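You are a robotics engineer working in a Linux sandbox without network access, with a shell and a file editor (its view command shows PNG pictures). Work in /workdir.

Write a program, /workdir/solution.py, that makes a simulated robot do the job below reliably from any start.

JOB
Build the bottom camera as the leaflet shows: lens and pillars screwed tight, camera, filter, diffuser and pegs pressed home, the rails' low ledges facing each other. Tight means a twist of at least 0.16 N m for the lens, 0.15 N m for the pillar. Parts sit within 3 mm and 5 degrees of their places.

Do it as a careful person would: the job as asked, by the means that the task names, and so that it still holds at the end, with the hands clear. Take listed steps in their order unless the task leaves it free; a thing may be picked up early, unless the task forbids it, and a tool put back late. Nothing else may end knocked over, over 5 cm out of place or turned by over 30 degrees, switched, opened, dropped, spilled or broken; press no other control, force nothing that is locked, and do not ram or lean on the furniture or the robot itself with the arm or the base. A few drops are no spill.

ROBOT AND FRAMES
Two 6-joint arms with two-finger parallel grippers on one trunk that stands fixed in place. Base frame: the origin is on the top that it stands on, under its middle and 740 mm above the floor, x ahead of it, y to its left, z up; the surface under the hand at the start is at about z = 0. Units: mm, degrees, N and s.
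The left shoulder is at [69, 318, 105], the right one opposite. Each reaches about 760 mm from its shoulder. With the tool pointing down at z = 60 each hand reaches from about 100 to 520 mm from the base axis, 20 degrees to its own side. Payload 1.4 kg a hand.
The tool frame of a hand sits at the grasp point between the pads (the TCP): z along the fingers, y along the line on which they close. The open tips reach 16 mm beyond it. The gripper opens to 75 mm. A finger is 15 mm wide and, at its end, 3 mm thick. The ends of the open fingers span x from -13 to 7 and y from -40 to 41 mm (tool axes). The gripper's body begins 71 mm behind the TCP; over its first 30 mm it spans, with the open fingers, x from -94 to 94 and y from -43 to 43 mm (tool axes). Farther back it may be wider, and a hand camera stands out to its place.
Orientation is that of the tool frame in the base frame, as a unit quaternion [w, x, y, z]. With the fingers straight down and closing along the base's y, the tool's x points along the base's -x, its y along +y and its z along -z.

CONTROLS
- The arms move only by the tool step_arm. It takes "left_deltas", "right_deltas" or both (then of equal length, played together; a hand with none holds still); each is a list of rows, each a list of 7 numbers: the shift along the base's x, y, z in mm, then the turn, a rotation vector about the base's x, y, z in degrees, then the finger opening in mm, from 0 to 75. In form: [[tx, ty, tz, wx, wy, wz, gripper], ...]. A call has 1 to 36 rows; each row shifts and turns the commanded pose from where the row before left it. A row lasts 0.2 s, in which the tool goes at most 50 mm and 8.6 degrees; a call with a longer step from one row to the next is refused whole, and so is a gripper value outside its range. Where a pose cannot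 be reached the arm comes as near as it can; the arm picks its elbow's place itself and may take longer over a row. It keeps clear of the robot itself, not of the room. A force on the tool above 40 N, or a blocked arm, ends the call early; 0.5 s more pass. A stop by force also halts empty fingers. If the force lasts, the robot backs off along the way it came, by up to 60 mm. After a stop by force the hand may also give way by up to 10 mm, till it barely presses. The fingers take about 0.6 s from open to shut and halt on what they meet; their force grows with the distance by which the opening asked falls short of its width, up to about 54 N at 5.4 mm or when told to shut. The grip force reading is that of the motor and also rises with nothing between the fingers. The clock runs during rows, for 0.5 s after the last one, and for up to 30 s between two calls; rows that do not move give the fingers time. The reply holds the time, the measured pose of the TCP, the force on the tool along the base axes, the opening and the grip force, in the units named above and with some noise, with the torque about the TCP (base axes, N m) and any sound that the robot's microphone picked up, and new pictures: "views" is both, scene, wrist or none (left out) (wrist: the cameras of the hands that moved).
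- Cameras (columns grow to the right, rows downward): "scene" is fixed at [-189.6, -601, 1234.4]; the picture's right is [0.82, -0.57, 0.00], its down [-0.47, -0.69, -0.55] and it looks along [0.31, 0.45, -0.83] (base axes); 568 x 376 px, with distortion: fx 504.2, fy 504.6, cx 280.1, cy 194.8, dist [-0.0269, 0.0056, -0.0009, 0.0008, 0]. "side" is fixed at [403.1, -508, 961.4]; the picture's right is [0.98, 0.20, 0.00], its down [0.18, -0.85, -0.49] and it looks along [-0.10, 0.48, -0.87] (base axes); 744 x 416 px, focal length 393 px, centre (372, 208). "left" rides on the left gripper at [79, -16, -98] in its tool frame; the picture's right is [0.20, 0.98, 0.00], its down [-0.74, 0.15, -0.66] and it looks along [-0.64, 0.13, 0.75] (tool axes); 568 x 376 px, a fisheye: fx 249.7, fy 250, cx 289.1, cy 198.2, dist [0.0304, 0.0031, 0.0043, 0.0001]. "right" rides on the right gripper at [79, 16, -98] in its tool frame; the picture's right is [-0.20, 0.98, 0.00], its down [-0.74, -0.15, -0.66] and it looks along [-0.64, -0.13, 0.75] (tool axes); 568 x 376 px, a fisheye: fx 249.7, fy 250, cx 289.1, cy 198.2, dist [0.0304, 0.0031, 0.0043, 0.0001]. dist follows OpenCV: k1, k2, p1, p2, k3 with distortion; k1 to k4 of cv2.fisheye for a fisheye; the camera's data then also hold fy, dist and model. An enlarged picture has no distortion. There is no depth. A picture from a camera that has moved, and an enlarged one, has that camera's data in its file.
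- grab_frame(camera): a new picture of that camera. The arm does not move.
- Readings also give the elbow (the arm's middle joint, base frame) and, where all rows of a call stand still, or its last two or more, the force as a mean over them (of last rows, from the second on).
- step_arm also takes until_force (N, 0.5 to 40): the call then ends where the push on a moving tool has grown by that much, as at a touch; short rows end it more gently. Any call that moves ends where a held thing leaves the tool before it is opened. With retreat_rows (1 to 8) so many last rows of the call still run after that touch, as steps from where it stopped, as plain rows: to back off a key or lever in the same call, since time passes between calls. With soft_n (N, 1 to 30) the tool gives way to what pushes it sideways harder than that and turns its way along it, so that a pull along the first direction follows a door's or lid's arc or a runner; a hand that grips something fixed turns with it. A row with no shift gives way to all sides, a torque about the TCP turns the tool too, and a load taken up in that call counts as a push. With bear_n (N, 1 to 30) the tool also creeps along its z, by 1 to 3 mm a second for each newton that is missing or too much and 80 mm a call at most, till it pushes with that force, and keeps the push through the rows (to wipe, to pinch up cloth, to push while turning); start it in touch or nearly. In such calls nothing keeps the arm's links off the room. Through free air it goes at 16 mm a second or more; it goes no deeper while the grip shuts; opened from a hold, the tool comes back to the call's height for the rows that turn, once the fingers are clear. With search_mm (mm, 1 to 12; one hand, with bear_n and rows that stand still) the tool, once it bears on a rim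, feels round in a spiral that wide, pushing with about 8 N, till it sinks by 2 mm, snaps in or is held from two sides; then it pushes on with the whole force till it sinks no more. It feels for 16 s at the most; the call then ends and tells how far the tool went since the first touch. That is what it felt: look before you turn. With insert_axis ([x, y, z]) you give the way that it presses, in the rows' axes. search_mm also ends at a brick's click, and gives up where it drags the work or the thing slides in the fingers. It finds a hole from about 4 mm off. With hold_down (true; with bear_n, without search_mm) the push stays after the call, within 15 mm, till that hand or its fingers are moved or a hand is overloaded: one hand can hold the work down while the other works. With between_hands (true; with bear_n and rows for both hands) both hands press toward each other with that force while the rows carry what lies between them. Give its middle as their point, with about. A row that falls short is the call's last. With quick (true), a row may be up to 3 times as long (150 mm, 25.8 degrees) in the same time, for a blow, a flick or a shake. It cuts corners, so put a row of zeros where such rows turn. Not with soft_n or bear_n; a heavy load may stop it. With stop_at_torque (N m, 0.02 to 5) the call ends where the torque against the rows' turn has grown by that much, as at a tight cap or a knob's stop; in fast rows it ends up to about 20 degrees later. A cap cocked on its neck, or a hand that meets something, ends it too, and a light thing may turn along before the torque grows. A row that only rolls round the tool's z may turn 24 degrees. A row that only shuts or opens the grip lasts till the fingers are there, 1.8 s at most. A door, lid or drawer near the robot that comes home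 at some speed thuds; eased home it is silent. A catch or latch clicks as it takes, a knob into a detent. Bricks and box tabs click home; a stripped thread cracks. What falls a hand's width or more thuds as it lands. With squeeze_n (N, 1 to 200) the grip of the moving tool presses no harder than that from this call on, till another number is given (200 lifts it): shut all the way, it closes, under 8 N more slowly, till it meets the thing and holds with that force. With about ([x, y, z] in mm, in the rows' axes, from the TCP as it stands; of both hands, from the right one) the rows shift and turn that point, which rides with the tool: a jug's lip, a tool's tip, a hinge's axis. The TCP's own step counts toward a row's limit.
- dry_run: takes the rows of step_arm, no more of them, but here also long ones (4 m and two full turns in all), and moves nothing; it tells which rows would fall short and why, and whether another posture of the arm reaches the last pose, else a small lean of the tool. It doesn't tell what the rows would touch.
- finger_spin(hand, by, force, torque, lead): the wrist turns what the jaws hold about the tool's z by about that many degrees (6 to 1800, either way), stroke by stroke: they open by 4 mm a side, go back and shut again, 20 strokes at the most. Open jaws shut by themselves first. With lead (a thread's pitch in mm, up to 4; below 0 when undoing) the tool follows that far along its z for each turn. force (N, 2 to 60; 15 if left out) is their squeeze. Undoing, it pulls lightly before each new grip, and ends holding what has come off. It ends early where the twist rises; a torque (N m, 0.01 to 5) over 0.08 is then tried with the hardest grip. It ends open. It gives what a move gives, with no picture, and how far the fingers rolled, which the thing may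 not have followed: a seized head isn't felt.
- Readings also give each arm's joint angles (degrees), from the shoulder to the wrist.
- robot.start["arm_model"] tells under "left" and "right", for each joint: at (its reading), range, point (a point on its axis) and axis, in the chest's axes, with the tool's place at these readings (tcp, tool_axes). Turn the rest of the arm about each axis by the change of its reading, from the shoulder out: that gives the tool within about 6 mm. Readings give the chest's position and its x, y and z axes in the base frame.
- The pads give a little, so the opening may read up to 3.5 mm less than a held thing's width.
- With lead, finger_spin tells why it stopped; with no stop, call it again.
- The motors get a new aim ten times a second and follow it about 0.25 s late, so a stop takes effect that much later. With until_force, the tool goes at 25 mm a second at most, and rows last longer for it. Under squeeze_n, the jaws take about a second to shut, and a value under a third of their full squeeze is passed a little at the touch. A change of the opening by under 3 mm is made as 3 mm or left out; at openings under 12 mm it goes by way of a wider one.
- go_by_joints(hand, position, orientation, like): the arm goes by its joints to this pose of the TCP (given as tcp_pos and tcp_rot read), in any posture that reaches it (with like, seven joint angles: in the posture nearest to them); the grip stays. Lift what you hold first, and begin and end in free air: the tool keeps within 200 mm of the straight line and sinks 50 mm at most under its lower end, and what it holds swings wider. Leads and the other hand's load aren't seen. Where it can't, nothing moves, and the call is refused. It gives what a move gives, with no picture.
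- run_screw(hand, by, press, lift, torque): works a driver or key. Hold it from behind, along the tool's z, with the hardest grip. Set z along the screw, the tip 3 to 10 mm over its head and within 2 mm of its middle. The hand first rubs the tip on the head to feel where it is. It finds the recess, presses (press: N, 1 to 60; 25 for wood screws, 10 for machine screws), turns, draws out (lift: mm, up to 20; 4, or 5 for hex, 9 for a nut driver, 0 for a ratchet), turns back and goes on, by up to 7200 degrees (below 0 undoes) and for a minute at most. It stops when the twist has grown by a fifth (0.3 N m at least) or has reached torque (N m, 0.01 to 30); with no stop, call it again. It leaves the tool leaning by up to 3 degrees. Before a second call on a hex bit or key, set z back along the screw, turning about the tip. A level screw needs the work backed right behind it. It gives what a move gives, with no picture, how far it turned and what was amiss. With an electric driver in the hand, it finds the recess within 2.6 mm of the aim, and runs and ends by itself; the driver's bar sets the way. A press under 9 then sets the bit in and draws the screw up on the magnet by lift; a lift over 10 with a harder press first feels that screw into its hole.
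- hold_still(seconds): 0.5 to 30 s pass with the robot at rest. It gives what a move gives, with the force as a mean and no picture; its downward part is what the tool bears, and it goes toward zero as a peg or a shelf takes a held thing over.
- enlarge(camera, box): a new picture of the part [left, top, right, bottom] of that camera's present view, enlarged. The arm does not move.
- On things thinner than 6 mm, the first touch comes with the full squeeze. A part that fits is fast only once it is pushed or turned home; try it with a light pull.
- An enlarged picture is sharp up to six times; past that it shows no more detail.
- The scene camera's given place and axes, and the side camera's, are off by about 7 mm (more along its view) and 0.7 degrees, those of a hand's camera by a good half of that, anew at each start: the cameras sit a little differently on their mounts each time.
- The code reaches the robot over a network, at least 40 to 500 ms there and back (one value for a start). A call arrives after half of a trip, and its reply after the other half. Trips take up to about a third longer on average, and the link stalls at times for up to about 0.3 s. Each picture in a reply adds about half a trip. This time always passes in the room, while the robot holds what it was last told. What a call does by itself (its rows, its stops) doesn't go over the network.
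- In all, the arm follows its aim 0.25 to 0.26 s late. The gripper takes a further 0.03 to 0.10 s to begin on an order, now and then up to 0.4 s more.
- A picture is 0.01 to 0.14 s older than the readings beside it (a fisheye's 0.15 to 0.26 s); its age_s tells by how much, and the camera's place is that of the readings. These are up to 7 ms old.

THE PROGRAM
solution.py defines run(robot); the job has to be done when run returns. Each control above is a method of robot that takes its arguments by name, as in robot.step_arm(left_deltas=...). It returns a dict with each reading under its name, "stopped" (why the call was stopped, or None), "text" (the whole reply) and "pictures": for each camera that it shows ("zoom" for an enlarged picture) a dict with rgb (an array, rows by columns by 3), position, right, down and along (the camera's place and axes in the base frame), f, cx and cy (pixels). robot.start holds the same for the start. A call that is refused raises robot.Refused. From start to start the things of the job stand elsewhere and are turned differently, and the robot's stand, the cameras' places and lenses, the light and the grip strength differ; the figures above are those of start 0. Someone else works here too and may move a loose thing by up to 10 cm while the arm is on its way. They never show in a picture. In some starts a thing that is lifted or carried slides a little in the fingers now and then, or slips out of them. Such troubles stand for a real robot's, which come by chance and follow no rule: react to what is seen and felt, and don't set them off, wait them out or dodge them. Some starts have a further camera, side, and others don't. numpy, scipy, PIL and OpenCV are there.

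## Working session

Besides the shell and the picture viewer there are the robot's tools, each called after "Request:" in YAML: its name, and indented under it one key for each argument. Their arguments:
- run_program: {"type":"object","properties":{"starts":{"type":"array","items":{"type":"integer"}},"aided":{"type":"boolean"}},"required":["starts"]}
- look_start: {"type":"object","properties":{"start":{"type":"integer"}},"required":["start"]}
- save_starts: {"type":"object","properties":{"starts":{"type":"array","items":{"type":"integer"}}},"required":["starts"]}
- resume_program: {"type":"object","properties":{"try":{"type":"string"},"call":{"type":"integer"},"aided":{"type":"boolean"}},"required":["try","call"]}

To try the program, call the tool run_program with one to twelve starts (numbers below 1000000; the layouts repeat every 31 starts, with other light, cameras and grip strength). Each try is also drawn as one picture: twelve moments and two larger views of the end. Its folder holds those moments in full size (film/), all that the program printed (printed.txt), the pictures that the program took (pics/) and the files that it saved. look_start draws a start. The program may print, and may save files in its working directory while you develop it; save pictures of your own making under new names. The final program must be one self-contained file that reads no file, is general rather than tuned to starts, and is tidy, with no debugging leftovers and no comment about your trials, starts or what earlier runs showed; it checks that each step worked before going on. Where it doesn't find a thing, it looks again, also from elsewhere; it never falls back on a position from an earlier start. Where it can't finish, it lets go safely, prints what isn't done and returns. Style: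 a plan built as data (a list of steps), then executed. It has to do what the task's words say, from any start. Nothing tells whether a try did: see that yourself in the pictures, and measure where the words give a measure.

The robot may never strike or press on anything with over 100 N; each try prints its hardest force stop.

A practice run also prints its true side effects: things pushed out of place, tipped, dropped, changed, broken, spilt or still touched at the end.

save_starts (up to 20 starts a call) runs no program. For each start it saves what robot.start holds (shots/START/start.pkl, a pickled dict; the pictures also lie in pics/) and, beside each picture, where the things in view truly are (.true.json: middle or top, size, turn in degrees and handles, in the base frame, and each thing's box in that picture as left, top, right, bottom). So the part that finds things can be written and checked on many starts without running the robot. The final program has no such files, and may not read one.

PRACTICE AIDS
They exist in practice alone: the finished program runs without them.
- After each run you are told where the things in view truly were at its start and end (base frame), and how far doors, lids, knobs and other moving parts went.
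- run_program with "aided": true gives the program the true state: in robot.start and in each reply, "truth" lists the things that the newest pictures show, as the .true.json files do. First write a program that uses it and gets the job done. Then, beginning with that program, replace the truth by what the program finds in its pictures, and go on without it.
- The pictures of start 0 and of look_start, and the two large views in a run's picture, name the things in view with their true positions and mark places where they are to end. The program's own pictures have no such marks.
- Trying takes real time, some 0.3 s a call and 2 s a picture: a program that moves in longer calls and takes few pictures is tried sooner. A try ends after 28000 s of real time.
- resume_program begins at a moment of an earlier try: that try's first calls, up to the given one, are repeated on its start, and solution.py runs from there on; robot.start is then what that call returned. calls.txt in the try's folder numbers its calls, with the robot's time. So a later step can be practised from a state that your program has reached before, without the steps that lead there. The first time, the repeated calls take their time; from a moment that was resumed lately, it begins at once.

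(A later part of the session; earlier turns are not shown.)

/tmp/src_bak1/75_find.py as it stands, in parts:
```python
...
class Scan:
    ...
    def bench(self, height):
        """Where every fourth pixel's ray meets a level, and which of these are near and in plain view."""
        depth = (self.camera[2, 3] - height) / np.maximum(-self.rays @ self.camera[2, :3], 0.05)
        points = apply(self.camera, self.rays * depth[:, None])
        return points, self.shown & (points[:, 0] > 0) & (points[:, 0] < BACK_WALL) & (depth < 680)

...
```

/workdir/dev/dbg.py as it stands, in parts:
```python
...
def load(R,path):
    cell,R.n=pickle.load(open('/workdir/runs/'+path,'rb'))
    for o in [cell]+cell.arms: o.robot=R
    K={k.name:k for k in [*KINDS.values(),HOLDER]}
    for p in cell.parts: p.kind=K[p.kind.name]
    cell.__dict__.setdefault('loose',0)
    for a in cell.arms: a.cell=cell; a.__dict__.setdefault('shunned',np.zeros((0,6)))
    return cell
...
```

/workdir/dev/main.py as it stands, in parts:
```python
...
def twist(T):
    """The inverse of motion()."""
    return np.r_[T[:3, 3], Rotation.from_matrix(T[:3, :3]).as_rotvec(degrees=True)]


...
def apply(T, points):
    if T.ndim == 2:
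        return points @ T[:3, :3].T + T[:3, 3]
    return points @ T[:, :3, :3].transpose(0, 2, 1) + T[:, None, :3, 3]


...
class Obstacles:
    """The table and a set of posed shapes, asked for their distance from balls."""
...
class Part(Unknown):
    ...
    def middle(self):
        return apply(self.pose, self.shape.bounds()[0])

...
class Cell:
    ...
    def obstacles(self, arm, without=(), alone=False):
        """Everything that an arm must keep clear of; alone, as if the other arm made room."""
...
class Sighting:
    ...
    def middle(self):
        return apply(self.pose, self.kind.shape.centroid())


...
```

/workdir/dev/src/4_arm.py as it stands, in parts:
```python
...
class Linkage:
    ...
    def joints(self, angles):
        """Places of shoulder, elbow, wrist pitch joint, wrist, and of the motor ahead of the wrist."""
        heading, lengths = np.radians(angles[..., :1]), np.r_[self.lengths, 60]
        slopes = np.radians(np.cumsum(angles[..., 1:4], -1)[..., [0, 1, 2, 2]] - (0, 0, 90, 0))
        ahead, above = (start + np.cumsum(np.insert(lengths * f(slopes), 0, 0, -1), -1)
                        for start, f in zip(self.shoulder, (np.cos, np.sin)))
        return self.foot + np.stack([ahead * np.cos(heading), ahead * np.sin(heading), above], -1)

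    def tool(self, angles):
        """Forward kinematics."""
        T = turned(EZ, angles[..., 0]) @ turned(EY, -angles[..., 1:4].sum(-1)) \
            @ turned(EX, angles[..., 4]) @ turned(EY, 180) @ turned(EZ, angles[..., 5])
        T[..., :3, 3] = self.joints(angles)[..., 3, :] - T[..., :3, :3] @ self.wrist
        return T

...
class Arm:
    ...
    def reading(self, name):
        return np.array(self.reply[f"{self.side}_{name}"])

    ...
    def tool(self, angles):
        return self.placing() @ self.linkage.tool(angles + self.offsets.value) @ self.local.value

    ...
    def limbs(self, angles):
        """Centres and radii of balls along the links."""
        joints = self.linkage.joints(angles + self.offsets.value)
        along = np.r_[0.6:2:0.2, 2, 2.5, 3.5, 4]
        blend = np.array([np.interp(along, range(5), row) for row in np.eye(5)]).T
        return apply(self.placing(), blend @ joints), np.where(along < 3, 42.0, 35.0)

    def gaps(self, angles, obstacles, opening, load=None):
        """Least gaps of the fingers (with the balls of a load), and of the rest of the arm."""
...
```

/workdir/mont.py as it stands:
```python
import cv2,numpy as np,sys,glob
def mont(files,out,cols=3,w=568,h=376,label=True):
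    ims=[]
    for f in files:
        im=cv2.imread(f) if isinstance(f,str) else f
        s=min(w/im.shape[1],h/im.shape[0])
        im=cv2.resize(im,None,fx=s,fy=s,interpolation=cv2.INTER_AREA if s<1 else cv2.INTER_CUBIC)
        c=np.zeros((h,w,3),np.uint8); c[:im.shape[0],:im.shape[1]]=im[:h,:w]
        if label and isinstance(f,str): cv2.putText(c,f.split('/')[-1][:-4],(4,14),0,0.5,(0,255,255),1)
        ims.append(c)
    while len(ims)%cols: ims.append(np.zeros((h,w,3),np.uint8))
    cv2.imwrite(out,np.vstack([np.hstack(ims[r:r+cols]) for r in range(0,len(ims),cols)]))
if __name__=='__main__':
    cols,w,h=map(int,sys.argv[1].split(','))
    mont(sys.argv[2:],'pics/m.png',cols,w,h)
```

```bash
cd /workdir; sed -n '/STEP 14 /,/^\[1503 /p' runs/040_start6/log.txt | cut -c1-200 | grep -v "obs \(base\|camera\|lens\|filter\|pillar\|plate\|peg\|ring\|diff\).*OK" | head -40;  grep -E "^(148[2-9]|149[0-3]) " runs/040_start6/texts.txt | cut -c1-360; python mont.py 3,500,400 $(ls runs/040_start6/ov/* | awk -F/ '$4>="1482" && $4<"1510"' | head -6)
```

```text
[1481 3273] STEP 14 rail cpu 428 MB 125
[1481 3273] ROUTE rail [('right', 10, array([ 399., -286.,  148.,    1.,    0., -107.]))] 11.3
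[1484 3284]      obs rail OK  q0.72 v1.0 s2 [-0.36  0.69 -0.19  0.09 -0.39 -0.1 ] 0.58s
[1484 3284]       miss [-0.37 -2.74  9.68  0.2   0.56  0.1 ] sag [0. 0. 0. 0. 0. 0.]
[1486 3287]      obs rail OK  q0.78 v1.0 s4 [ 0.3   0.08  0.87 -0.27  0.17 -0.38] 0.59s
[1486 3287]       miss [ -2.12   1.77 -12.04  -0.1    1.34  -0.14] sag [ 0.    1.13 -0.05 -0.02 -0.27 -0.12]
[1488 3290]      obs rail OK  q0.68 v1.0 s2 [-0.16  0.04  0.39  0.16 -0.38 -0.15] 0.05s
[1488 3290]       miss [ 0.35  2.81 -3.02  0.07  0.09  0.35] sag [-0.07  1.19  0.16 -0.31 -0.29 -0.  ]
[1488 3290]       miss [-0.83 -3.8  26.79  0.07  0.09  0.35] sag [-0.07  1.19  0.16 -0.31 -0.29 -0.  ]
[1489 3294]    TEXT step_arm stopped in row 10 (right hand): the force on the tool passed its limit at 40 N (the readings are from after the stop); the commanded pose is now the measured one
[1489 3294] TROUBLE the arm was stopped: stopped in row 10 (right hand): the force on the tool passed its limit at 40 N (the readings are from after the stop); the commanded pose is now the measured o
[1497 3304]      obs rail OK  q0.82 v1.0 s1 [ 0.52 -0.78  0.41  0.01 -0.25 -0.3 ] 0.51s
[1500 3308]      obs rail OK  q0.84 v1.0 s2 [ 0.37 -0.29  1.21  0.08 -0.42 -0.12] 0.53s
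[1501 3308] ROUTE rail [('right', 31, array([ 399., -286.,  148.,    1.,    0., -107.]))] 14.7
[1504 3317]      obs rail OK  q0.84 v0.8 s3 [ 0.97 -0.46  0.88  0.2  -0.06 -0.19] 0.62s
[1504 3317]       miss [-1.41 -7.17 12.1  -0.07 -0.22 -0.61] sag [0. 0. 0. 0. 0. 0.]
[1506 3320]      obs rail OK  q0.76 v0.9 s4 [-1.4   1.45  1.06 -0.14  0.24  0.04] 0.81s
[1506 3320]       miss [ -2.78   0.18 -10.71  -0.29   1.27   0.15] sag [-0.13  0.68  0.46  0.01 -0.03 -0.01]
[1508 3323]      obs rail OK  q0.77 v0.8 s2 [ 0.48  0.26  0.33 -0.11 -0.04 -0.06] 0.59s
[1508 3323]       miss [ 0.57  2.44 -0.47  0.14  0.14 -0.05] sag [-0.14  0.89  0.19  0.17 -0.11 -0.  ]
[1508 3323]       miss [-1.54 -9.47 26.36  0.14  0.14 -0.05] sag [-0.14  0.89  0.19  0.17 -0.11 -0.  ]
[1510 3327]      obs rail OK  q0.67 v0.9 s1 [-0.27  0.05  0.41  0.18 -0.07 -0.01] 0.59s
[1510 3327]       miss [ 0.2   1.34  0.21  0.    0.05 -0.13] sag [-0.14  0.86  0.23  0.16 -0.11 -0.01]
[1513 3332]      obs rail OK  q0.73 v0.8 s0 [ 0.02 -0.72  0.18 -0.14 -0.02  0.12] 0.36s
[1515 3338]      obs pillar BAD q0.57 v0.1 s1 [ 0.26  0.15 -0.04 -0.05  0.22 -0.13] 0.04s
[1516 3338]      obs rail OK  q0.58 v0.8 s1 [ 0.03  0.07 -0.09 -0.11 -0.37 -0.25] 0.06s
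[1516 3338]       miss [-3.62  1.93 12.21 -0.38  0.22 -0.54] sag [0. 0. 0. 0. 0. 0.]
[1518 3343]      obs rail OK  q0.57 v0.8 s0 [ 0.42 -1.43 -1.08 -1.77 -1.76 -0.81] 1.00s
[1518 3343]       miss [ 0.83  1.03 -1.99  0.32  0.45  0.14] sag [-0.02  0.47 -0.18  0.16 -0.22  0.02]
[1520 3347]      obs rail OK  q0.60 v0.8 s1 [-0.28 -0.89  0.13 -0.39 -1.49 -0.05] 0.42s
[1520 3347]       miss [ 0.15  0.36  1.09 -0.31 -1.74 -0.15] sag [-0.02  0.35 -0.06  0.01 -0.2   0.02]
[1520 3347]    REL hover [-0.53  0.09 16.08  1.76  0.21 -0.13] rail [398, -289, 173] yaw -107 tilt 2 z [164, 182]
[1523 3352]      obs rail OK  q0.58 v0.8 s0 [-0.09 -0.28  0.31 -0.2  -0.31 -0.1 ] 0.90s
[1523 3352]    REL down [-0.78 -0.53  0.97  0.51 -0.35 -0.19] rail [398, -288, 158] yaw -107 tilt 0 z [149, 166]
[1526 3358]      obs rail OK  q0.84 v0.8 s2 [ 0.45  1.13  0.63 -0.33 -1.06 -0.02] 0.42s
[1526 3358]      obs pillar BAD q0.32 v0.1 s0 [ 0.07 -0.06 -0.06  0.03  0.09 -0.02] 0.04s
[1526 3358]    REL END [-1.28 -0.2   0.3   1.01 -0.03 -0.04] rail [398, -288, 157] yaw -107 tilt 0 z [149, 165]
[1526 3358] CHECKPOINT c15
[1526 3358] STEP 15 rail cpu 445 MB 146
[1526 3358] ROUTE rail [('left', 15, array([250., -51.,   0.,   0.,   0., 110.])), ('right', 5, array([ 346., -269.,  148.,    0.,   -1.,   73.]))] 23.7
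1482 step_arm {'right_deltas': (3, [0.0, 0.0, 0.0, -0.0, 0.0, 0.0]), 'squeeze_n': 200} [] ('r', [19.2, 12.1, 0.0, 82.1, 75.4, 114.6, 63.6], [-3.5, -1.8, -2.5], [0.1, 0.0, 0.04], 26.9)
1483 step_arm {'right_deltas': (29, [85.3, 138.3, -117.1, -3.6, -23.3, 121.7])} [] ('r', [24.7, 48.0, 0.0, 51.6, 70.2, 71.3, -53.1], [0.4, -0.7, 0.9], [0.09, 0.01, -0.02], 26.9)
1484 enlarge {'camera': 'right'} []
1485 step_arm {'right_deltas': (7, [5.9, 6.6, 0.2, 1.1, -2.2, -1.4])} [] ('r', [25.3, 49.2, 0.0, 54.2, 67.1, 71.5, -52.2], [5.8, 2.0, 1.0], [0.03, 0.04, 0.04], 26.9)
1486 enlarge {'camera': 'right'} []
1487 step_arm {'right_deltas': (7, [1.5, -0.3, 9.7, 0.1, -1.0, -0.1])} [] ('r', [25.4, 48.2, 0.0, 53.8, 67.2, 71.8, -52.5], [6.9, 2.0, 1.1], [0.02, 0.02, 0.06], 26.9)
1488 enlarge {'camera': 'right'} []
1489 step_arm {'right_deltas': (10, [1.4, 6.3, -28.1, 0.1, -0.1, -0.2])} ['stopped in row 10 (right hand): the force on the tool passed its limit at 40 N (the readings are from after the stop); the commanded pose is now the measured one'] ('r', [25.3, 50.0, 0.0, 56.3, 64.0, 70.8, -52.8], [-5.9, -1.9, -1.2], [-0.02, -0.08, -0.07], 26.9)
1490 go_by_joints {'hand': 'left', 'position': [206.09999999999997, 558.6999999999999, 183.4], 'orientation': [0.29105137510195866, -0.4710831535155409, 0.815143885594832, 0.1700300129461614]} [] ('l', [-60.5, -19.7, 0.0, 113.1, 46.7, 90.0, -0.2], [-0.1, 0.5, 1.8], [0.04, 0.0, -0.02], 38.7)
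1491 step_arm {'right_deltas': (1, [-3.9, -2.4, 1.8, -1.2, -0.1, -0.4])} [] ('r', [25.5, 49.9, 0.0, 56.5, 64.3, 70.6, -53.0], [3.7, 1.9, 0.4], [0.03, 0.0, 0.03], 26.9)
1492 step_arm {'right_deltas': (3, [0.0, 0.0, 0.0, 0.0, 0.0, -0.0]), 'squeeze_n': 200} [] ('r', [25.5, 49.9, 0.0, 56.6, 64.3, 70.6, -53.0], [4.1, 2.0, 0.6], [-0.02, 0.02, -0.02], 26.9)
1493 step_arm {'right_deltas': (3, [0.0, 0.0, 0.0, 0.0, 0.0, -0.0]), 'squeeze_n': 200} [] ('r', [25.5, 49.9, 0.0, 56.6, 64.3, 70.6, -53.0], [4.0, 1.7, 1.1], [0.03, -0.02, 0.02], 26.9)
```

View /workdir/pics/m.png

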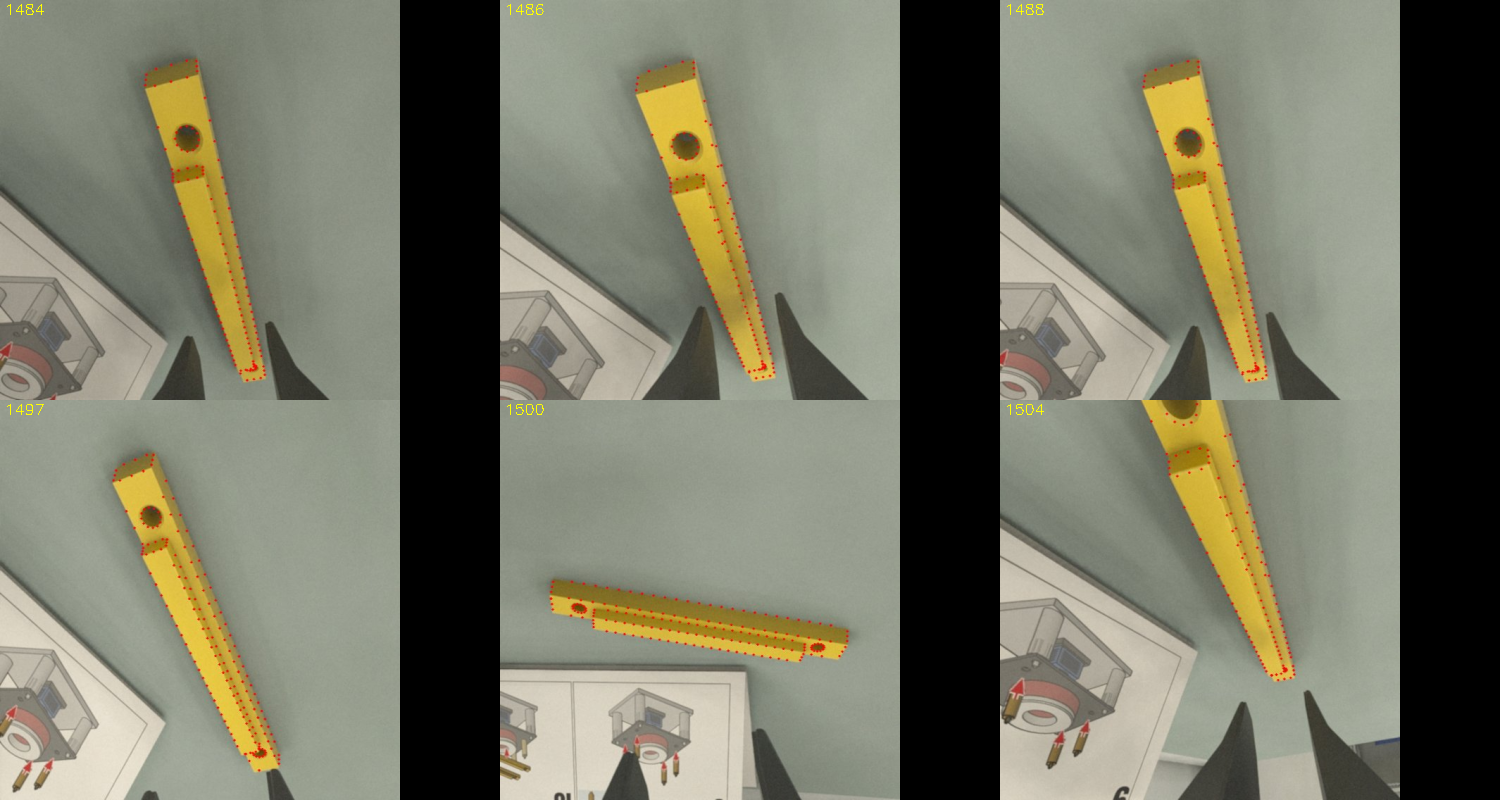

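```bash
cd /workdir/dev; cat t24.py | head -40; sed -n '/^class Fingers/,/^def /p' src/2_shape.py; cat > t27.py <<'EOF'
from dbg import *
class FR:
    Refused=KeyError
    def p(s,*a): pass
cell=load(FR(),'040_start6/c14.pkl'); arm=cell.arms[1]
print(arm.reading('joint angles'),arm.angles)
j=np.array([25.3, 50.0, 0.0, 56.3, 64.0, 70.8, -52.8]); j0=arm.reading('joint angles')
print(np.c_[j0[[0,1,3,4,5,6]],arm.angles])
def ang(j):
    d=(j-j0)[[0,1,3,4,5,6]]
    return d
print(ang(j))
EOF
python t27.py; grep -E "^1489" /workdir/runs/040_start6/calls.txt | cut -c1-600
```

```text
from t2 import *
def why(cell,p,lim=-12):
  for a in cell.arms:
    ob=cell.obstacles(a,[p],alone=True); rows=[]
    for k in p.kind.skews:
      for gi,g in enumerate(p.kind.grasps):
        tools=p.pose@p.kind.turns@k@g.tool
        A=a.solve(np.array([tools,clear_of(tools,.35),clear_of(tools),raised(tools,LIFT)])); s=a.linkage.slack(A[[0,3]]).min(0)
        for t in np.flatnonzero(s>lim):
            near,far=a.gaps(np.nan_to_num(A[:3,t]),ob,opening_for(g,k))
            rows.append((min(s[t]-3,near.min()+1,far.min()-3),a.side,gi,round(180-lean(g.tool)),round(lean(k)),t,s[t].round(1),near.round(1),far.round(1),A[0,t].round(),tools[t,:3,2].round(2)))
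    for r in sorted(rows,key=lambda r:-r[0])[:8]: print(*r[1:])
if __name__=='__main__':
  cell=world(6)
  for q in cell.parts: print(q.kind.name,q.middle.round(),end='; ')
  print(twist(cell.bench.pose))
  for p in cell.parts:
    if p.kind is RAIL: print(twist(p.pose)); why(cell,p,-40)
class Fingers(Shape):
    """The gripper at one opening, in the tool frame."""

    # A finger's cross-sections: z, least x, greatest x, thickness.
    SECTIONS = np.array([(-71, -92, 14, 25), (-54, -88, 11, 25), (-40, -55, 10, 18),
                         (-15, -29, 8, 8), (0, -18, 7, 5), (14, -5, 7, 3)], float)
    OUTER = np.array([(6.24, 3.0, 13.3), (6.41, 7.56, -13.13), (6.51, 23.65, -51.94)])
    INNER = np.array([(6.8, -0.08, 13.95), (-4.61, -0.04, 14.29), (-17.49, 0, 0.35)])
    # Balls round the gripper's body and the wrist.
    BODY = np.array([(x, y, -84, 17) for x in (-80, -54, -28, -2) for y in (-30, 0, 30)]
                    + [(-44, 0, z, 38) for z in (-115, -140, -166)] + [(25, 0, -125, 15)], float)

    def __init__(self, opening):
        super().__init__()
        self.opening = opening
        self.solid((-20, -opening / 2 - 20, -50), (10, opening / 2 + 20, 14))

    def edges(self, eye, focal):
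        points, along = [], []
        for side in (-1, 1):
            inner_shows = side * eye[1] < self.opening / 2 - 3
            for corners in (self.OUTER, self.INNER)[:1 + inner_shows]:
                corners = (corners + EY * self.opening / 2) * (1, side, 1)
                for start, end in zip(corners, corners[1:]):
                    points.append(start + np.outer(np.linspace(0.08, 0.85, 14), end - start))
                    along.append(np.tile(unit(end - start), (14, 1)))
        return np.vstack(points), np.vstack(along)

    def hides(self, eye, points, margin=0.7):
        z = np.arange(-70, 14.1, 3)
        least, greatest, thickness = (np.interp(z, *self.SECTIONS[:, [0, i]].T) for i in (1, 2, 3))
        rays = points - eye
        share = (z - eye[2]) / np.maximum(rays[:, 2:], 1e-3)
        x, y = eye[0] + share * rays[:, :1], eye[1] + share * rays[:, 1:2]
        depth = np.abs(y) - self.opening / 2
        finger = (x > least - margin) & (x < greatest + margin) \
            & (depth > -margin) & (depth < thickness + margin)
        body = (z < -58) & (x < 10) & (np.abs(y) < 75)
        return ((finger | body) & (share < 1)).any(1)

    def balls(self):
        rows = []
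        for z in (14, 7, 0, -8, -17, -28, -40, -54, -68):
            least, greatest, thickness = (np.interp(z, *self.SECTIONS[:, [0, i]].T) for i in (1, 2, 3))
            radius = thickness / 2
            for x in np.linspace(least + radius, greatest - radius, 3 if z > -10 else 4):
                rows.append((x, radius, z, radius))
        rows = np.array(rows + [(x, y, -56, 4) for x in (-93, 11) for y in (4, 26)]) + (0, self.opening / 2, 0, 0)
        return np.vstack([rows, rows * (1, -1, 1, 1)])


def base_shape():
[ 19.1  12.1   0.   82.2  75.3 114.6  63.6] [ 19.22  78.02 -68.52   0.76 -24.76  63.64]
[[ 19.1   19.22]
 [ 12.1   78.02]
 [ 82.2  -68.52]
 [ 75.3    0.76]
 [114.6  -24.76]
 [ 63.6   63.64]]
[   6.2   37.9  -25.9  -11.3  -43.8 -116.4]
1489 3293.5 s step_arm
```

```bash
cd /workdir/dev; cat >> t27.py <<'EOF'
sg=np.array([1,-1,-1,-1,-1,1])
# sign check with model
print(arm.linkage.low,arm.linkage.high)
for s3 in (1,-1):
  for s4 in (1,-1):
    a=arm.angles+ang(j)*np.array([1,-1,s3,s4,-1,1]); print(s3,s4,a,arm.tool(a)[:3,3])
EOF
python t27.py | tail -5
```

```text
[-148.    -27.98 -161.26  -11.76  -88.   -118.  ] [173.   178.02  11.74 164.24  88.   118.  ]
1 1 [ 25.42  40.12 -94.42 -10.54  19.04 -52.76] [ 176.09 -219.55  -14.7 ]
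1 -1 [ 25.42  40.12 -94.42  12.06  19.04 -52.76] [ 221.58 -198.01  -96.36]
-1 1 [ 25.42  40.12 -42.62 -10.54  19.04 -52.76] [ 409.02 -106.98   31.65]
-1 -1 [ 25.42  40.12 -42.62  12.06  19.04 -52.76] [494.88 -65.63  20.7 ]
```

```bash
cd /workdir/dev; cat >> t27.py <<'EOF'
a=arm.angles+ang(j)*np.array([1,-1,-1,-1,-1,1])
print('J',arm.linkage.joints(a+arm.offsets.value))
C,r=arm.limbs(a[None]); print(C[0].round(),r)
for p in cell.parts:
    ob=Obstacles([(p.pose,p.shape)],cell.bench)
    g=ob.gaps(C[0][:,None],np.array([40.]),floor=-999)+40-r
    if g.min()<28: print(p.kind.name,p.middle.round(),g.round())
for p in cell.parts:
    if p.kind is RAIL: print(p.middle)
print(arm.gaps(a[None],cell.obstacles(arm,[p for p in cell.parts if p.kind is RAIL]),27))
print(twist(cell.bench.leaflet), twist(cell.bench.pose))
T=arm.tool(a); print(T.round(2)); print(apply(T,arm.camera_place.value[:3,3]))
EOF
python t27.py | tail -32
```

```text
 [ 63.6   63.64]]
[   6.2   37.9  -25.9  -11.3  -43.8 -116.4]
[-148.    -27.98 -161.26  -11.76  -88.   -118.  ] [173.   178.02  11.74 164.24  88.   118.  ]
1 1 [ 25.42  40.12 -94.42 -10.54  19.04 -52.76] [ 176.09 -219.55  -14.7 ]
1 -1 [ 25.42  40.12 -94.42  12.06  19.04 -52.76] [ 221.58 -198.01  -96.36]
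-1 1 [ 25.42  40.12 -42.62 -10.54  19.04 -52.76] [ 409.02 -106.98   31.65]
-1 -1 [ 25.42  40.12 -42.62  12.06  19.04 -52.76] [494.88 -65.63  20.7 ]
J [[  78.27 -291.52  105.  ]
 [ 261.85 -204.29  273.49]
 [ 489.44  -96.15  260.04]
 [ 501.25  -90.54  187.14]
 [ 554.59  -65.19  197.74]]
[[ 184. -232.  207.]
 [ 220. -215.  241.]
 [ 256. -197.  275.]
 [ 301. -175.  273.]
 [ 347. -153.  271.]
 [ 392. -131.  269.]
 [ 438. -109.  267.]
 [ 483.  -88.  265.]
 [ 489.  -85.  228.]
 [ 522.  -69.  198.]
 [ 549.  -56.  203.]] [42. 42. 42. 42. 42. 42. 42. 42. 42. 35. 35.]
[ 144.81 -230.38    7.99]
[497.36 -59.34   7.68]
(array([4.82]), array([19.85]))
[ 565.89 -247.97    0.      0.      0.      5.93] [ 749.36 -274.09    0.      0.      0.      0.31]
[[ -0.16  -0.99   0.03 494.88]
 [ -0.93   0.16   0.34 -65.63]
 [ -0.34   0.02  -0.94  20.7 ]
 [  0.     0.     0.     1.  ]]
[ 463.1  -166.79   89.16]
```

```bash
cd /workdir/runs; ls | tr '\n' ' '; echo; for f in */log.txt; do grep -HE "\] (DROP|FOUND|TROUBLE1|DONE)|left the tool; the commanded pose is now the measured one$|slipped out|slid in" $f | grep -v TEXT | cut -c1-210; done | sed 's#/log.txt##; s/the arm was stopped: stopped in row//; s/; the commanded.*//' | tail -130
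```

```text
002_start0 003_start2 003_start6 003_start9 004_start0 005_start0 005_start7 006_start0 007_start0 008_start0 009_start0 010_start0 011_start0 012_start0 013_start0 014_start0 015_start0 016_start0 017_start0 018_start0 019_start0 020_start0 021_start0 022_start0 023_start0 024_start0 025_start0 026_start0 027_start0 028_start0 029_start0 029_start1 029_start2 029_start3 029_start4 029_start5 029_start6 029_start7 030_start1 030_start11 030_start13 030_start4 031_start1 031_start11 031_start3 031_start5 032_start1 033_start1 034_start0 034_start1 034_start2 034_start3 035_start1 035_start11 035_start2 035_start3 035_start5 035_start6 035_start7 035_start9 036_start0 036_start10 036_start2 036_start4 036_start6 036_start8 038_start10 038_start6 039_start0 039_start10 039_start12 039_start13 039_start14 039_start15 039_start33 039_start34 039_start37 039_start4 039_start40 039_start8 040_start14 040_start6 
025_start0:[472 952] TROUBLE  7 (left hand): the held thing left the tool
027_start0:[308 575] TROUBLE  6 (left hand): the held thing left the tool
027_start0:[812 1504] TROUBLE  4 (left hand): the held thing left the tool
031_start1:[1897 3876] TROUBLE  26 (left hand): the held thing left the tool
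031_start3:[384 858] TROUBLE  6 (left hand): the held thing left the tool
035_start1:[1037 2437] TROUBLE  5 (right hand): the held thing left the tool
036_start0:[125 443] DROP peg 1.0 [442.23 515.39 204.37]
036_start0:[140 469] FOUND peg [398, 499, 12] yaw -58 tilt 102 z [-3, 27] est [413.4 497.5   7. ] lean 90.0
036_start0:[153 502] TROUBLE1 the peg has slid in the fingers [([119.0, -120.0, 36.0], 99), ([454.0, 450.0, 40.0], 0), ([461.0, 400.0, 40.0], 0)]
036_start0:[157 508] FOUND peg [119, -119, 49] yaw 110 tilt 99 z [35, 63] est [ 118.6 -118.    49.3] lean 100.1
036_start0:[168 535] DONE peg None
036_start0:[179 556] DROP peg 0.5 [506.94 543.54 145.19]
036_start0:[198 594] FOUND peg [513, 514, 7] yaw -145 tilt 90 z [-2, 17] est [528.4 514.2   7. ] lean 90.0
036_start0:[225 656] DONE peg None
036_start0:[240 683] DROP rail 0.25 [196.48 165.79  58.86]
036_start0:[253 701] FOUND rail [187, 158, 8] yaw -51 tilt 0 z [0, 16] est [194.3 158.4   8. ] lean 0.2
036_start0:[273 741] DONE rail None
036_start0:[284 766] DROP peg 0.25 [527.14 423.36 167.34]
036_start0:[310 819] FOUND peg [306, 435, 7] yaw -9 tilt 90 z [-3, 17] est [317.5 439.    7. ] lean 90.0
036_start0:[330 863] DONE peg None
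036_start0:[348 904] DROP filter 0.25 [292.34 504.26  53.98]
036_start0:[358 916] FOUND filter [282, 500, 6] yaw 17 tilt 0 z [0, 12] est [294.3 504.7   6. ] lean 0.0
036_start0:[381 961] DONE filter None
036_start0:[393 982] DROP peg 0.0 [476.92 352.23  64.81]
036_start0:[412 1016] FOUND peg [198, 3, 7] yaw -46 tilt 90 z [-3, 17] est [203.6   4.3   6.9] lean 90.0
036_start10:[122 514] DROP rail 0.5 [ 434.17 -279.69   79.07]
036_start10:[141 553] FOUND rail [454, -276, 7] yaw -85 tilt 90 z [0, 14] est [ 446.2 -281.8    8.1] lean 0.1
036_start10:[145 566] TROUBLE1 the rail is not where it was [([451.0, -333.0, 7.0], 90), ([434.0, -461.0, 8.0], 0)]
036_start10:[171 627] FOUND rail [451, -333, 7] yaw -86 tilt 90 z [0, 14] est [ 444.2 -340.7    8. ] lean 0.0
036_start10:[183 657] TROUBLE1 the rail has slid in the fingers [([444.0, -334.0, 30.0], 91), ([434.0, -461.0, 8.0], 0)]
036_start10:[187 666] FOUND rail [442, -333, 44] yaw -86 tilt 91 z [37, 52] est [ 438.  -337.2   52.7] lean 5.1
036_start10:[187 666] DONE rail <main.Part object at 0x7fd2ecc62850>
036_start10:[201 701] DROP peg 1.0 [ 351.13 -331.6   160.85]
036_start10:[228 759] FOUND peg [426, 14, 40] yaw -95 tilt 0 z [6, 73] est [ 372.  -347.9    7. ] lean 90.0
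036_start10:[228 759] TROUBLE1 no way to bring the peg to its place [([435.0, 114.0, 40.0], 0), ([430.0, 64.0, 40.0], 0), ([426.0, 14.0, 40.0], 0)]
036_start10:[232 785] FOUND peg [426, 14, 40] yaw -95 tilt 0 z [6, 73] est [ 371.6 -347.1    7. ] lean 90.0
036_start10:[232 785] TROUBLE1 no way to bring the peg to its place [([435.0, 114.0, 40.0], 0), ([430.0, 64.0, 40.0], 0), ([426.0, 14.0, 40.0], 0)]
036_start10:[236 810] FOUND peg [426, 14, 40] yaw -95 tilt 0 z [6, 73] est [ 371.8 -347.1    7. ] lean 90.0
036_start10:[236 810] TROUBLE1 no way to bring the peg to its place [([435.0, 114.0, 40.0], 0), ([430.0, 64.0, 40.0], 0), ([426.0, 14.0, 40.0], 0)]
036_start10:[249 860] DROP camera 0.25 [331.89 -93.25  98.89]
036_start10:[273 915] FOUND camera [380, -123, 22] yaw -115 tilt 90 z [0, 44] est [ 381.  -124.3   21.9] lean 90.0
036_start10:[296 970] DONE camera None
036_start10:[311 1008] DROP peg 0.25 [436.55 -97.9  118.16]
036_start2:[117 423] DROP peg 1.0 [354.68 184.55 154.79]
036_start2:[136 459] FOUND peg [382, 531, 40] yaw -130 tilt 0 z [6, 73] est [444.5 246.2   6.9] lean 90.0
036_start2:[158 504] DONE peg None
036_start2:[176 550] DROP pillar 0.25 [185.52 107.27  77.32]
036_start2:[190 578] FOUND pillar [219, 162, 13] yaw -112 tilt 90 z [-2, 28] est [218.6 161.7  13. ] lean 89.9
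036_start2:[192 594] TROUBLE1 a place is out of reach [([219.0, 162.0, 13.0], 90), ([299.0, 709.0, 13.0], 90), ([267.0, 596.0, 13.0], 90), ([131.0, 484.0, 13.0], 90)]
036_start2:[201 606] FOUND pillar [219, 162, 13] yaw -112 tilt 90 z [-2, 28] est [218.3 161.1  13. ] lean 90.0
036_start2:[223 653] DONE pillar None
036_start2:[237 679] DROP peg 0.0 [384.8  533.19  60.7 ]
036_start2:[242 687] FOUND peg [382, 530, 55] yaw -130 tilt 1 z [22, 89] est [386.  532.6  78.4] lean 1.8
036_start2:[242 687] DONE peg <main.Part object at 0x7f231c0c5fd0>
036_start2:[262 732] DROP lens 0.25 [430.91 707.22 119.41]
036_start2:[275 752] FOUND lens [464, 759, 17] yaw 145 tilt 90 z [-2, 36] est [469.5 764.9  17. ] lean 89.9
036_start2:[300 806] DONE lens None
036_start2:[314 837] DROP rail 0.25 [429.38 110.91  80.69]
036_start2:[327 853] FOUND rail [427, 111, 8] yaw -90 tilt 0 z [0, 16] est [427.6 110.1   8. ] lean 0.0
036_start2:[349 893] DONE rail None
036_start2:[366 926] DROP peg 1.0 [486.28 521.88 185.11]
036_start2:[381 950] FOUND peg [529, 443, 7] yaw -154 tilt 90 z [0, 14] est [534.3 442.3   7. ] lean 90.1
036_start2:[381 950] TROUBLE1 no way to bring the peg to its place [([529.0, 443.0, 7.0], 90), ([414.0, 569.0, 40.0], 0), ([382.0, 530.0, 40.0], 0)]
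036_start2:[385 973] FOUND peg [529, 443, 7] yaw -154 tilt 90 z [0, 14] est [534.3 442.6   6.9] lean 90.1
036_start2:[385 973] TROUBLE1 no way to bring the peg to its place [([529.0, 443.0, 7.0], 90), ([414.0, 569.0, 40.0], 0), ([382.0, 530.0, 40.0], 0)]
036_start2:[389 994] FOUND peg [529, 443, 7] yaw -154 tilt 90 z [0, 14] est [534.4 442.8   6.9] lean 90.1
036_start2:[389 994] TROUBLE1 no way to bring the peg to its place [([529.0, 443.0, 7.0], 90), ([414.0, 569.0, 40.0], 0), ([382.0, 530.0, 40.0], 0)]
036_start4:[127 450] DROP rail 0.5 [ 531.67 -166.01  192.48]
036_start4:[150 490] FOUND rail [464, -152, 7] yaw -93 tilt 90 z [0, 14] est [ 469.2 -161.4    8. ] lean 0.1
036_start4:[171 538] DONE rail None
036_start4:[184 563] DROP peg 1.0 [ 354.41 -226.67  158.58]
036_start4:[269 717] TROUBLE1 the peg can't be found [([386.0, 17.0, 40.0], 0), ([384.0, -33.0, 40.0], 0), ([383.0, -83.0, 40.0], 0), ([347.0, -220.0, 48.0], 0)]
036_start4:[280 736] DROP camera 1.0 [ 318.78 -131.65   83.98]
036_start4:[290 748] FOUND camera [316, -133, 23] yaw 31 tilt 0 z [0, 45] est [ 322.1 -139.6   22. ] lean 90.0
036_start4:[310 789] DONE camera None
036_start4:[321 811] DROP peg 0.25 [ 407.57 -127.58   89.1 ]
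036_start4:[331 823] FOUND peg [399, -121, 48] yaw -98 tilt 0 z [14, 81] est [ 434.5 -116.8    7. ] lean 90.0
036_start4:[335 836] TROUBLE1 the peg is not where it was [([386.0, 17.0, 40.0], 0), ([384.0, -33.0, 40.0], 0), ([399.0, -121.0, 48.0], 0), ([347.0, -220.0, 48.0], 0)]
036_start4:[343 847] FOUND peg [399, -121, 48] yaw -98 tilt 0 z [14, 81] est [ 433.6 -126.1    7. ] lean 90.0
036_start4:[347 859] TROUBLE1 the peg is not where it was [([386.0, 17.0, 40.0], 0), ([384.0, -33.0, 40.0], 0), ([399.0, -121.0, 48.0], 0), ([347.0, -220.0, 48.0], 0)]
036_start4:[355 870] FOUND peg [399, -121, 48] yaw -98 tilt 0 z [14, 81] est [ 422.3 -122.3    7. ] lean 90.0
036_start4:[359 880] TROUBLE1 the peg is not where it was [([386.0, 17.0, 40.0], 0), ([384.0, -33.0, 40.0], 0), ([399.0, -121.0, 48.0], 0), ([347.0, -220.0, 48.0], 0)]
036_start4:[372 908] DROP diffuser 1.0 [ 367.29 -295.06  163.26]
036_start6:[131 495] DROP peg 0.25 [353.65 -35.95  80.41]
036_start6:[223 719] TROUBLE1 the peg can't be found [([327.0, 169.0, 40.0], 0), ([321.0, 119.0, 40.0], 0), ([316.0, 69.0, 40.0], 0)]
036_start6:[235 756] DROP peg 0.25 [382.61   1.93  87.62]
036_start6:[339 1071] TROUBLE1 the peg can't be found [([327.0, 169.0, 40.0], 0), ([321.0, 119.0, 40.0], 0), ([369.0, -1.0, 34.0], 0)]
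036_start8:[122 485] DROP peg 0.5 [412.16 -88.33 147.23]
036_start8:[141 522] FOUND peg [443, 106, 40] yaw -90 tilt 0 z [6, 73] est [406.8 -31.8   6.9] lean 90.0
036_start8:[142 534] TROUBLE1 a place is out of reach [([443.0, 206.0, 40.0], 0), ([443.0, 156.0, 40.0], 0), ([443.0, 106.0, 40.0], 0)]
036_start8:[150 544] FOUND peg [443, 106, 40] yaw -90 tilt 0 z [6, 73] est [406.9 -31.8   6.9] lean 90.0
036_start8:[172 612] DONE peg None
036_start8:[183 636] DROP pillar 0.25 [363.61 155.82  64.72]
036_start8:[196 657] FOUND pillar [367, 148, 13] yaw -120 tilt 90 z [-2, 28] est [364.3 151.5  13. ] lean 90.1
036_start8:[218 707] DONE pillar None
036_start8:[237 754] DROP peg 0.25 [425.12  26.64 122.9 ]
036_start8:[258 807] FOUND peg [428, -12, 7] yaw -173 tilt 90 z [-1, 15] est [425.8 -10.4   6.9] lean 90.0
036_start8:[283 864] DONE peg None
036_start8:[296 908] DROP lens 1.0 [228.34  71.65  47.49]
036_start8:[309 928] FOUND lens [232, 69, 17] yaw 135 tilt 90 z [0, 34] est [230.6  70.8  17. ] lean 90.0
036_start8:[328 982] DONE lens None
036_start8:[340 1007] DROP rail 0.0 [323.04  -8.62  32.87]
036_start8:[350 1022] FOUND rail [325, -11, 8] yaw 176 tilt 0 z [0, 16] est [323.2  -7.8   8. ] lean 0.0
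036_start8:[360 1043] TROUBLE1 the rail has slid in the fingers [([325.0, -11.0, 32.0], 1), ([405.0, -358.0, 8.0], 0)]
036_start8:[364 1050] FOUND rail [325, -11, 47] yaw 175 tilt 1 z [38, 55] est [322.3  -7.8  56.5] lean 7.1
036_start8:[364 1050] DONE rail <main.Part object at 0x7fe0969caa50>
038_start10:[124 495] DROP peg 0.5 [492.91 -16.73 198.48]
038_start10:[139 525] FOUND peg [432, -50, 21] yaw -55 tilt 90 z [11, 31] est [432.6 -56.6  19.1] lean 91.1
038_start10:[157 584] DONE peg None
038_start10:[176 627] DROP peg 1.0 [367.53  91.8  121.2 ]
038_start10:[196 673] FOUND peg [366, 59, 7] yaw 0 tilt 90 z [0, 14] est [366.   53.3   6.9] lean 90.0
038_start6:[135 523] DROP peg 0.25 [352.38 -56.23  84.91]
038_start6:[155 566] FOUND peg [316, 69, 40] yaw -96 tilt 0 z [6, 73] est [349.4 -57.2  33.5] lean 0.0
038_start6:[177 606] DONE peg None
038_start6:[190 636] DROP peg 0.25 [382.24 -19.49  82.4 ]
038_start6:[203 657] FOUND peg [370, 1, 34] yaw -111 tilt 0 z [0, 67] est [407.  -24.6   7. ] lean 90.0
038_start6:[208 693] TROUBLE1 the peg is not where it was [([327.0, 169.0, 40.0], 0), ([321.0, 119.0, 40.0], 0), ([370.0, 1.0, 34.0], 0)]
039_start15:[842 2220] TROUBLE  6 (right hand): the held thing left the tool
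039_start34:[923 2113] TROUBLE  4 (left hand): the held thing left the tool
039_start34:[1064 2437] TROUBLE  15 (left hand): the held thing left the tool
039_start37:[348 990] TROUBLE the pillar has slid in the fingers
039_start37:[356 1011] TROUBLE the pillar has slid in the fingers
039_start4:[533 1443] TROUBLE  9 (left hand): the held thing left the tool
039_start4:[996 2397] TROUBLE  7 (right hand): the held thing left the tool
039_start40:[194 641] TROUBLE  6 (right hand): the held thing left the tool
040_start14:[179 478] TROUBLE  28 (left hand): the held thing left the tool
040_start6:[369 897] TROUBLE the pillar has slid in the fingers
```

```bash
cd /workdir/dev; sed -n '1,/^class Fingers/p' src/2_shape.py; cat src/1_geo.py | sed -n 1,93p
```

```text
# ---------------------------------------------------------------- shapes

class Shape:
    """Solids, for clearance and for what hides what, and edges, for fitting to pictures.

    An edge sample holds a point, its direction, the normals and widths of the two faces that
    meet there, its rounding, and whether it also shows when it is not part of the outline."""

    def __init__(self):
        self.solids, self.samples, self.cones = [], np.zeros((0, 16)), []

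    def edge(self, points, along, a, b, rounding=0, widths=(99, 99), crease=True):
        columns = [np.broadcast_to(v, (len(points), len(np.atleast_2d(v)[0])))
                   for v in (points, along, a, b, (rounding, *widths, crease))]
        self.samples = np.vstack([self.samples, np.hstack(columns)])

    def line(self, start, end, a, b, spacing=5, **options):
        span = np.subtract(end, start)
        count = int(np.clip(norm(span) / spacing, 3, 24))
        points = start + np.outer((np.arange(count) + 0.5) / count * 0.92 + 0.04, span)
        self.edge(points, unit(span), a, b, **options)

    def rim(self, centre, radius, a, b, rounding=0, **options):
        """A circular edge; the normals a and b are given as (outward, upward)."""
        count = int(np.clip(2 * radius, 12, 56))
        out = turned(EZ, (np.arange(count) + 0.5) * 360 / count)[:, :3, 0]
        a, b = out * a[0] + EZ * a[1], out * b[0] + EZ * b[1]
        points = centre + radius * out - rounding * (a + b)
        self.edge(points, np.cross(EZ, out), a, b, rounding, **options)

    def solid(self, low, high, is_round=False, bore=0):
        centre, half = np.add(high, low) / 2, np.subtract(high, low) / 2
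        self.solids.append((centre, half, is_round, bore))
        return self

    def box(self, low, high, rounding=0, crease=True):
        self.solid(np.add(low, 0.3 * rounding), np.subtract(high, 0.3 * rounding))
        centre, half, axes = np.add(high, low) / 2, np.subtract(high, low) / 2, np.eye(3)
        for i, (a, b) in itertools.product(range(3), CORNERS):
            j, k = (i + 1) % 3, (i + 2) % 3
            middle = centre + (a * axes[j] + b * axes[k]) * (half - rounding)
            reach = axes[i] * (half - rounding)
            self.line(middle - reach, middle + reach, a * axes[j], b * axes[k], rounding=rounding,
                      widths=(2 * half[k], 2 * half[j]), crease=crease)

    def cylinder(self, radius, z0, z1, at=(0, 0), top_radius=None, bore=0, ends=(-1, 1), **options):
        """A cylinder, cone or tube along z; ends tells which of its rims can be seen."""
        radii = {-1: radius, 1: top_radius or radius}
        rounding = options.get("rounding", 0)
        half = min(radii.values()) - 0.3 * rounding
        self.solid((*np.subtract(at, half), z0), (*np.add(at, half), z1 - 0.3 * rounding), True, bore)
        for end in ends:
            centre, widths = (*at, z1 if end > 0 else z0), (z1 - z0, radii[end] - bore)
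            self.rim(centre, radii[end], (1, 0), (0, end), widths=widths, **options)
            if bore:
                self.rim(centre, bore, (-1, 0), (0, end), widths=widths)
        self.cones.append((at, radius, radii[1], z0 + rounding, z1 - rounding))

    def bounds(self):
        """Centre and radius of a ball that holds the shape."""
        ends = np.array([c + s * half for c, half, _, _ in self.solids for s in (-1, 1)])
        return (ends.max(0) + ends.min(0)) / 2, norm(np.ptp(ends, axis=0)) / 2

    def corners(self):
        signs = np.array(list(itertools.product((-1, 1), repeat=3)))
        return np.vstack([centre + signs * half for centre, half, _, _ in self.solids])

    def edges(self, eye, focal):
        """Points and directions of the edges that show from eye."""
        points, along, a, b = (self.samples[:, i:i + 3] for i in (0, 3, 6, 9))
        rounding, width_a, width_b, crease = self.samples[:, 12:].T
        sight, distance = unit(eye - points), norm(eye - points, axis=1)
        face_a, face_b = (a * sight).sum(1), (b * sight).sum(1)
        outline = face_a * face_b < 0
        across = unit(np.cross(sight, along))
        across *= np.sign((across * (a + b)).sum(1))[:, None]
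        points = points + rounding[:, None] * np.where(outline[:, None], across, unit(a + b))
        distinct = np.minimum(face_a * width_a, face_b * width_b) * focal / distance > 3
        shown = outline | (distinct & (crease > 0))
        points, along = [points[shown]], [along[shown]]
        for at, r0, r1, z0, z1 in self.cones:
            offset, slope = eye[:2] - at, (r1 - r0) / (z1 - z0)
            cosine = (r0 + (eye[2] - z0) * slope) / norm(offset)
            count = int(np.clip((z1 - z0) / 2.5, 2, 24))
            rise = (z1 - z0) * ((np.arange(count) + 0.5) / count * 0.9 + 0.05)
            for side in (-1, 1) if abs(cosine) < 1 else ():
                angle = np.arctan2(offset[1], offset[0]) + side * np.arccos(cosine)
                out = np.array([np.cos(angle), np.sin(angle), 0])
                points.append((*at, z0) + r0 * out + np.outer(rise, EZ + slope * out))
                along.append(np.tile(EZ + slope * out, (count, 1)))
        points, along = np.vstack(points), np.vstack(along)
        shown = ~self.hides(eye, points)
        return points[shown], along[shown]

    def hides(self, eye, points, margin=-0.15):
        """Which points lie behind the shape, grown by margin, as seen from eye."""
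        rays = points - eye + 1e-9
        hidden = np.zeros(len(points), bool)
        for centre, half, is_round, bore in self.solids:
            start = eye - centre
            low, high = (-half - margin - start) / rays, (half + margin - start) / rays
            enter = np.minimum(low, high).max(1).clip(0)
            leave = np.maximum(low, high).min(1).clip(None, 1)
            if is_round:
                square = (rays[:, :2] ** 2).sum(1)
                nearest = -rays[:, :2] @ start[:2] / square
                miss = start[:2] @ start[:2] / square - nearest ** 2
                outer, inner = (np.sqrt((r * r / square - miss).clip(0))
                                for r in (half[0] + margin, max(bore - margin, 0)))
                enter, leave = np.maximum(enter, nearest - outer), np.minimum(leave, nearest + outer)
                leave[(enter > nearest - inner) & (leave < nearest + inner)] = -1
            hidden |= enter < leave
        return hidden

    def centroid(self):
        return np.average([solid[0] for solid in self.solids], 0, [solid[1].prod() for solid in self.solids])

    def scatter(self):
        """Random points within the shape."""
        points = []
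        for centre, half, is_round, bore in self.solids:
            inner = RANDOM.uniform(-1, 1, (int(half.prod() / 8) + 1, 3)) * np.maximum(half - 1.5, 0.1)
            radius = norm(inner[:, :2], axis=1)
            points.append(centre + (inner[(radius < half[0] - 1.5) & (radius > bore)] if is_round else inner))
        return RANDOM.permutation(np.vstack(points))[:1000]

    def balls(self):
        """Rows of centre and radius that roughly fill the shape."""
        rows = []
        for centre, half, is_round, _ in self.solids:
            radius = min(half.min(), 13)
            steps = [np.linspace(radius - h, h - radius, int((h - radius) / 6 + 1.9)) for h in half]
            grid = np.array(list(itertools.product(*steps)))
            if is_round:
                grid = grid[norm(grid[:, :2], axis=1) <= half[0] - radius + 3]
            rows.append(np.c_[centre + grid, np.full(len(grid), radius)])
        return np.vstack(rows)


class Fingers(Shape):
"""Builds the bottom camera with two arms, guided by the cameras on their hands.

One Kalman filter holds the errors of both arms and the pose of every part; it is fed by fitting
the edges of part models to pictures. A planner picks hand, grasp and path, and sets a part down
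on the way where it has to be turned or passed to the other hand. PLAN lists the steps.
Units are mm, degrees, N and s; poses are 4x4 matrices in the robot's base frame.
"""
import itertools
import re
from contextlib import contextmanager, suppress
from dataclasses import dataclass

import cv2
import numpy as np
from numpy.linalg import inv, norm
from scipy.spatial.transform import Rotation

EX, EY, EZ = np.eye(3)
CORNERS = [(1, 1), (1, -1), (-1, -1), (-1, 1)]
RANDOM = np.random.default_rng(0)


class Trouble(Exception):
    """An action did not have the effect that it should have had."""


# ---------------------------------------------------------------- rigid motions

def pose(shift=(0, 0, 0), turn=(0, 0, 0)):
    """Pose(s) from a shift and a rotation vector."""
    shift, turn = np.broadcast_arrays(np.asarray(shift, float), np.asarray(turn, float))
    T = np.zeros(shift.shape[:-1] + (4, 4))
    R = Rotation.from_rotvec(turn.reshape(-1, 3).copy(), degrees=True).as_matrix()
    T[..., :3, :3], T[..., :3, 3], T[..., 3, 3] = R.reshape(shift.shape + (3,)), shift, 1
    return T


def turned(axis, angle):
    return pose(turn=np.multiply.outer(angle, axis))


def raised(T, height):
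    return pose(np.multiply.outer(height, EZ)) @ T


def motion(d):
    return pose(d[..., :3], d[..., 3:])


def twist(T):
    """The inverse of motion()."""
    return np.r_[T[:3, 3], Rotation.from_matrix(T[:3, :3]).as_rotvec(degrees=True)]


def difference(A, B):
    """Shift and turn, in the outer axes, that lead from B to A."""
    return np.r_[A[:3, 3] - B[:3, 3], twist(A @ inv(B))[3:]]


def nudged(T, d):
    """The inverse of difference()."""
    return pose(T[:3, 3] + d[..., :3], d[..., 3:]) @ pose(-T[:3, 3]) @ T


def apply(T, points):
    if T.ndim == 2:
        return points @ T[:3, :3].T + T[:3, 3]
    return points @ T[:, :3, :3].transpose(0, 2, 1) + T[:, None, :3, 3]


def adjoint(T):
    """Maps a small motion of frame T to the same motion of the outer frame."""
    A = np.zeros((6, 6))
    A[:3, :3] = A[3:, 3:] = T[:3, :3]
    A[:3, 3:] = np.radians(np.cross(T[:3, 3], T[:3, :3].T).T)
    return A


def from_axes(origin, *axes):
    T = pose(origin)
    T[:3, :3] = Rotation.from_matrix(np.transpose(axes)).as_matrix()
    return T


def lean(T):
    """Angle between a pose's z axis and the outer z axis."""
    return np.degrees(np.arccos(np.clip(T[..., 2, 2], -1, 1)))


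def unit(v):
    return v / (norm(v, axis=-1, keepdims=True) + 1e-12)
```

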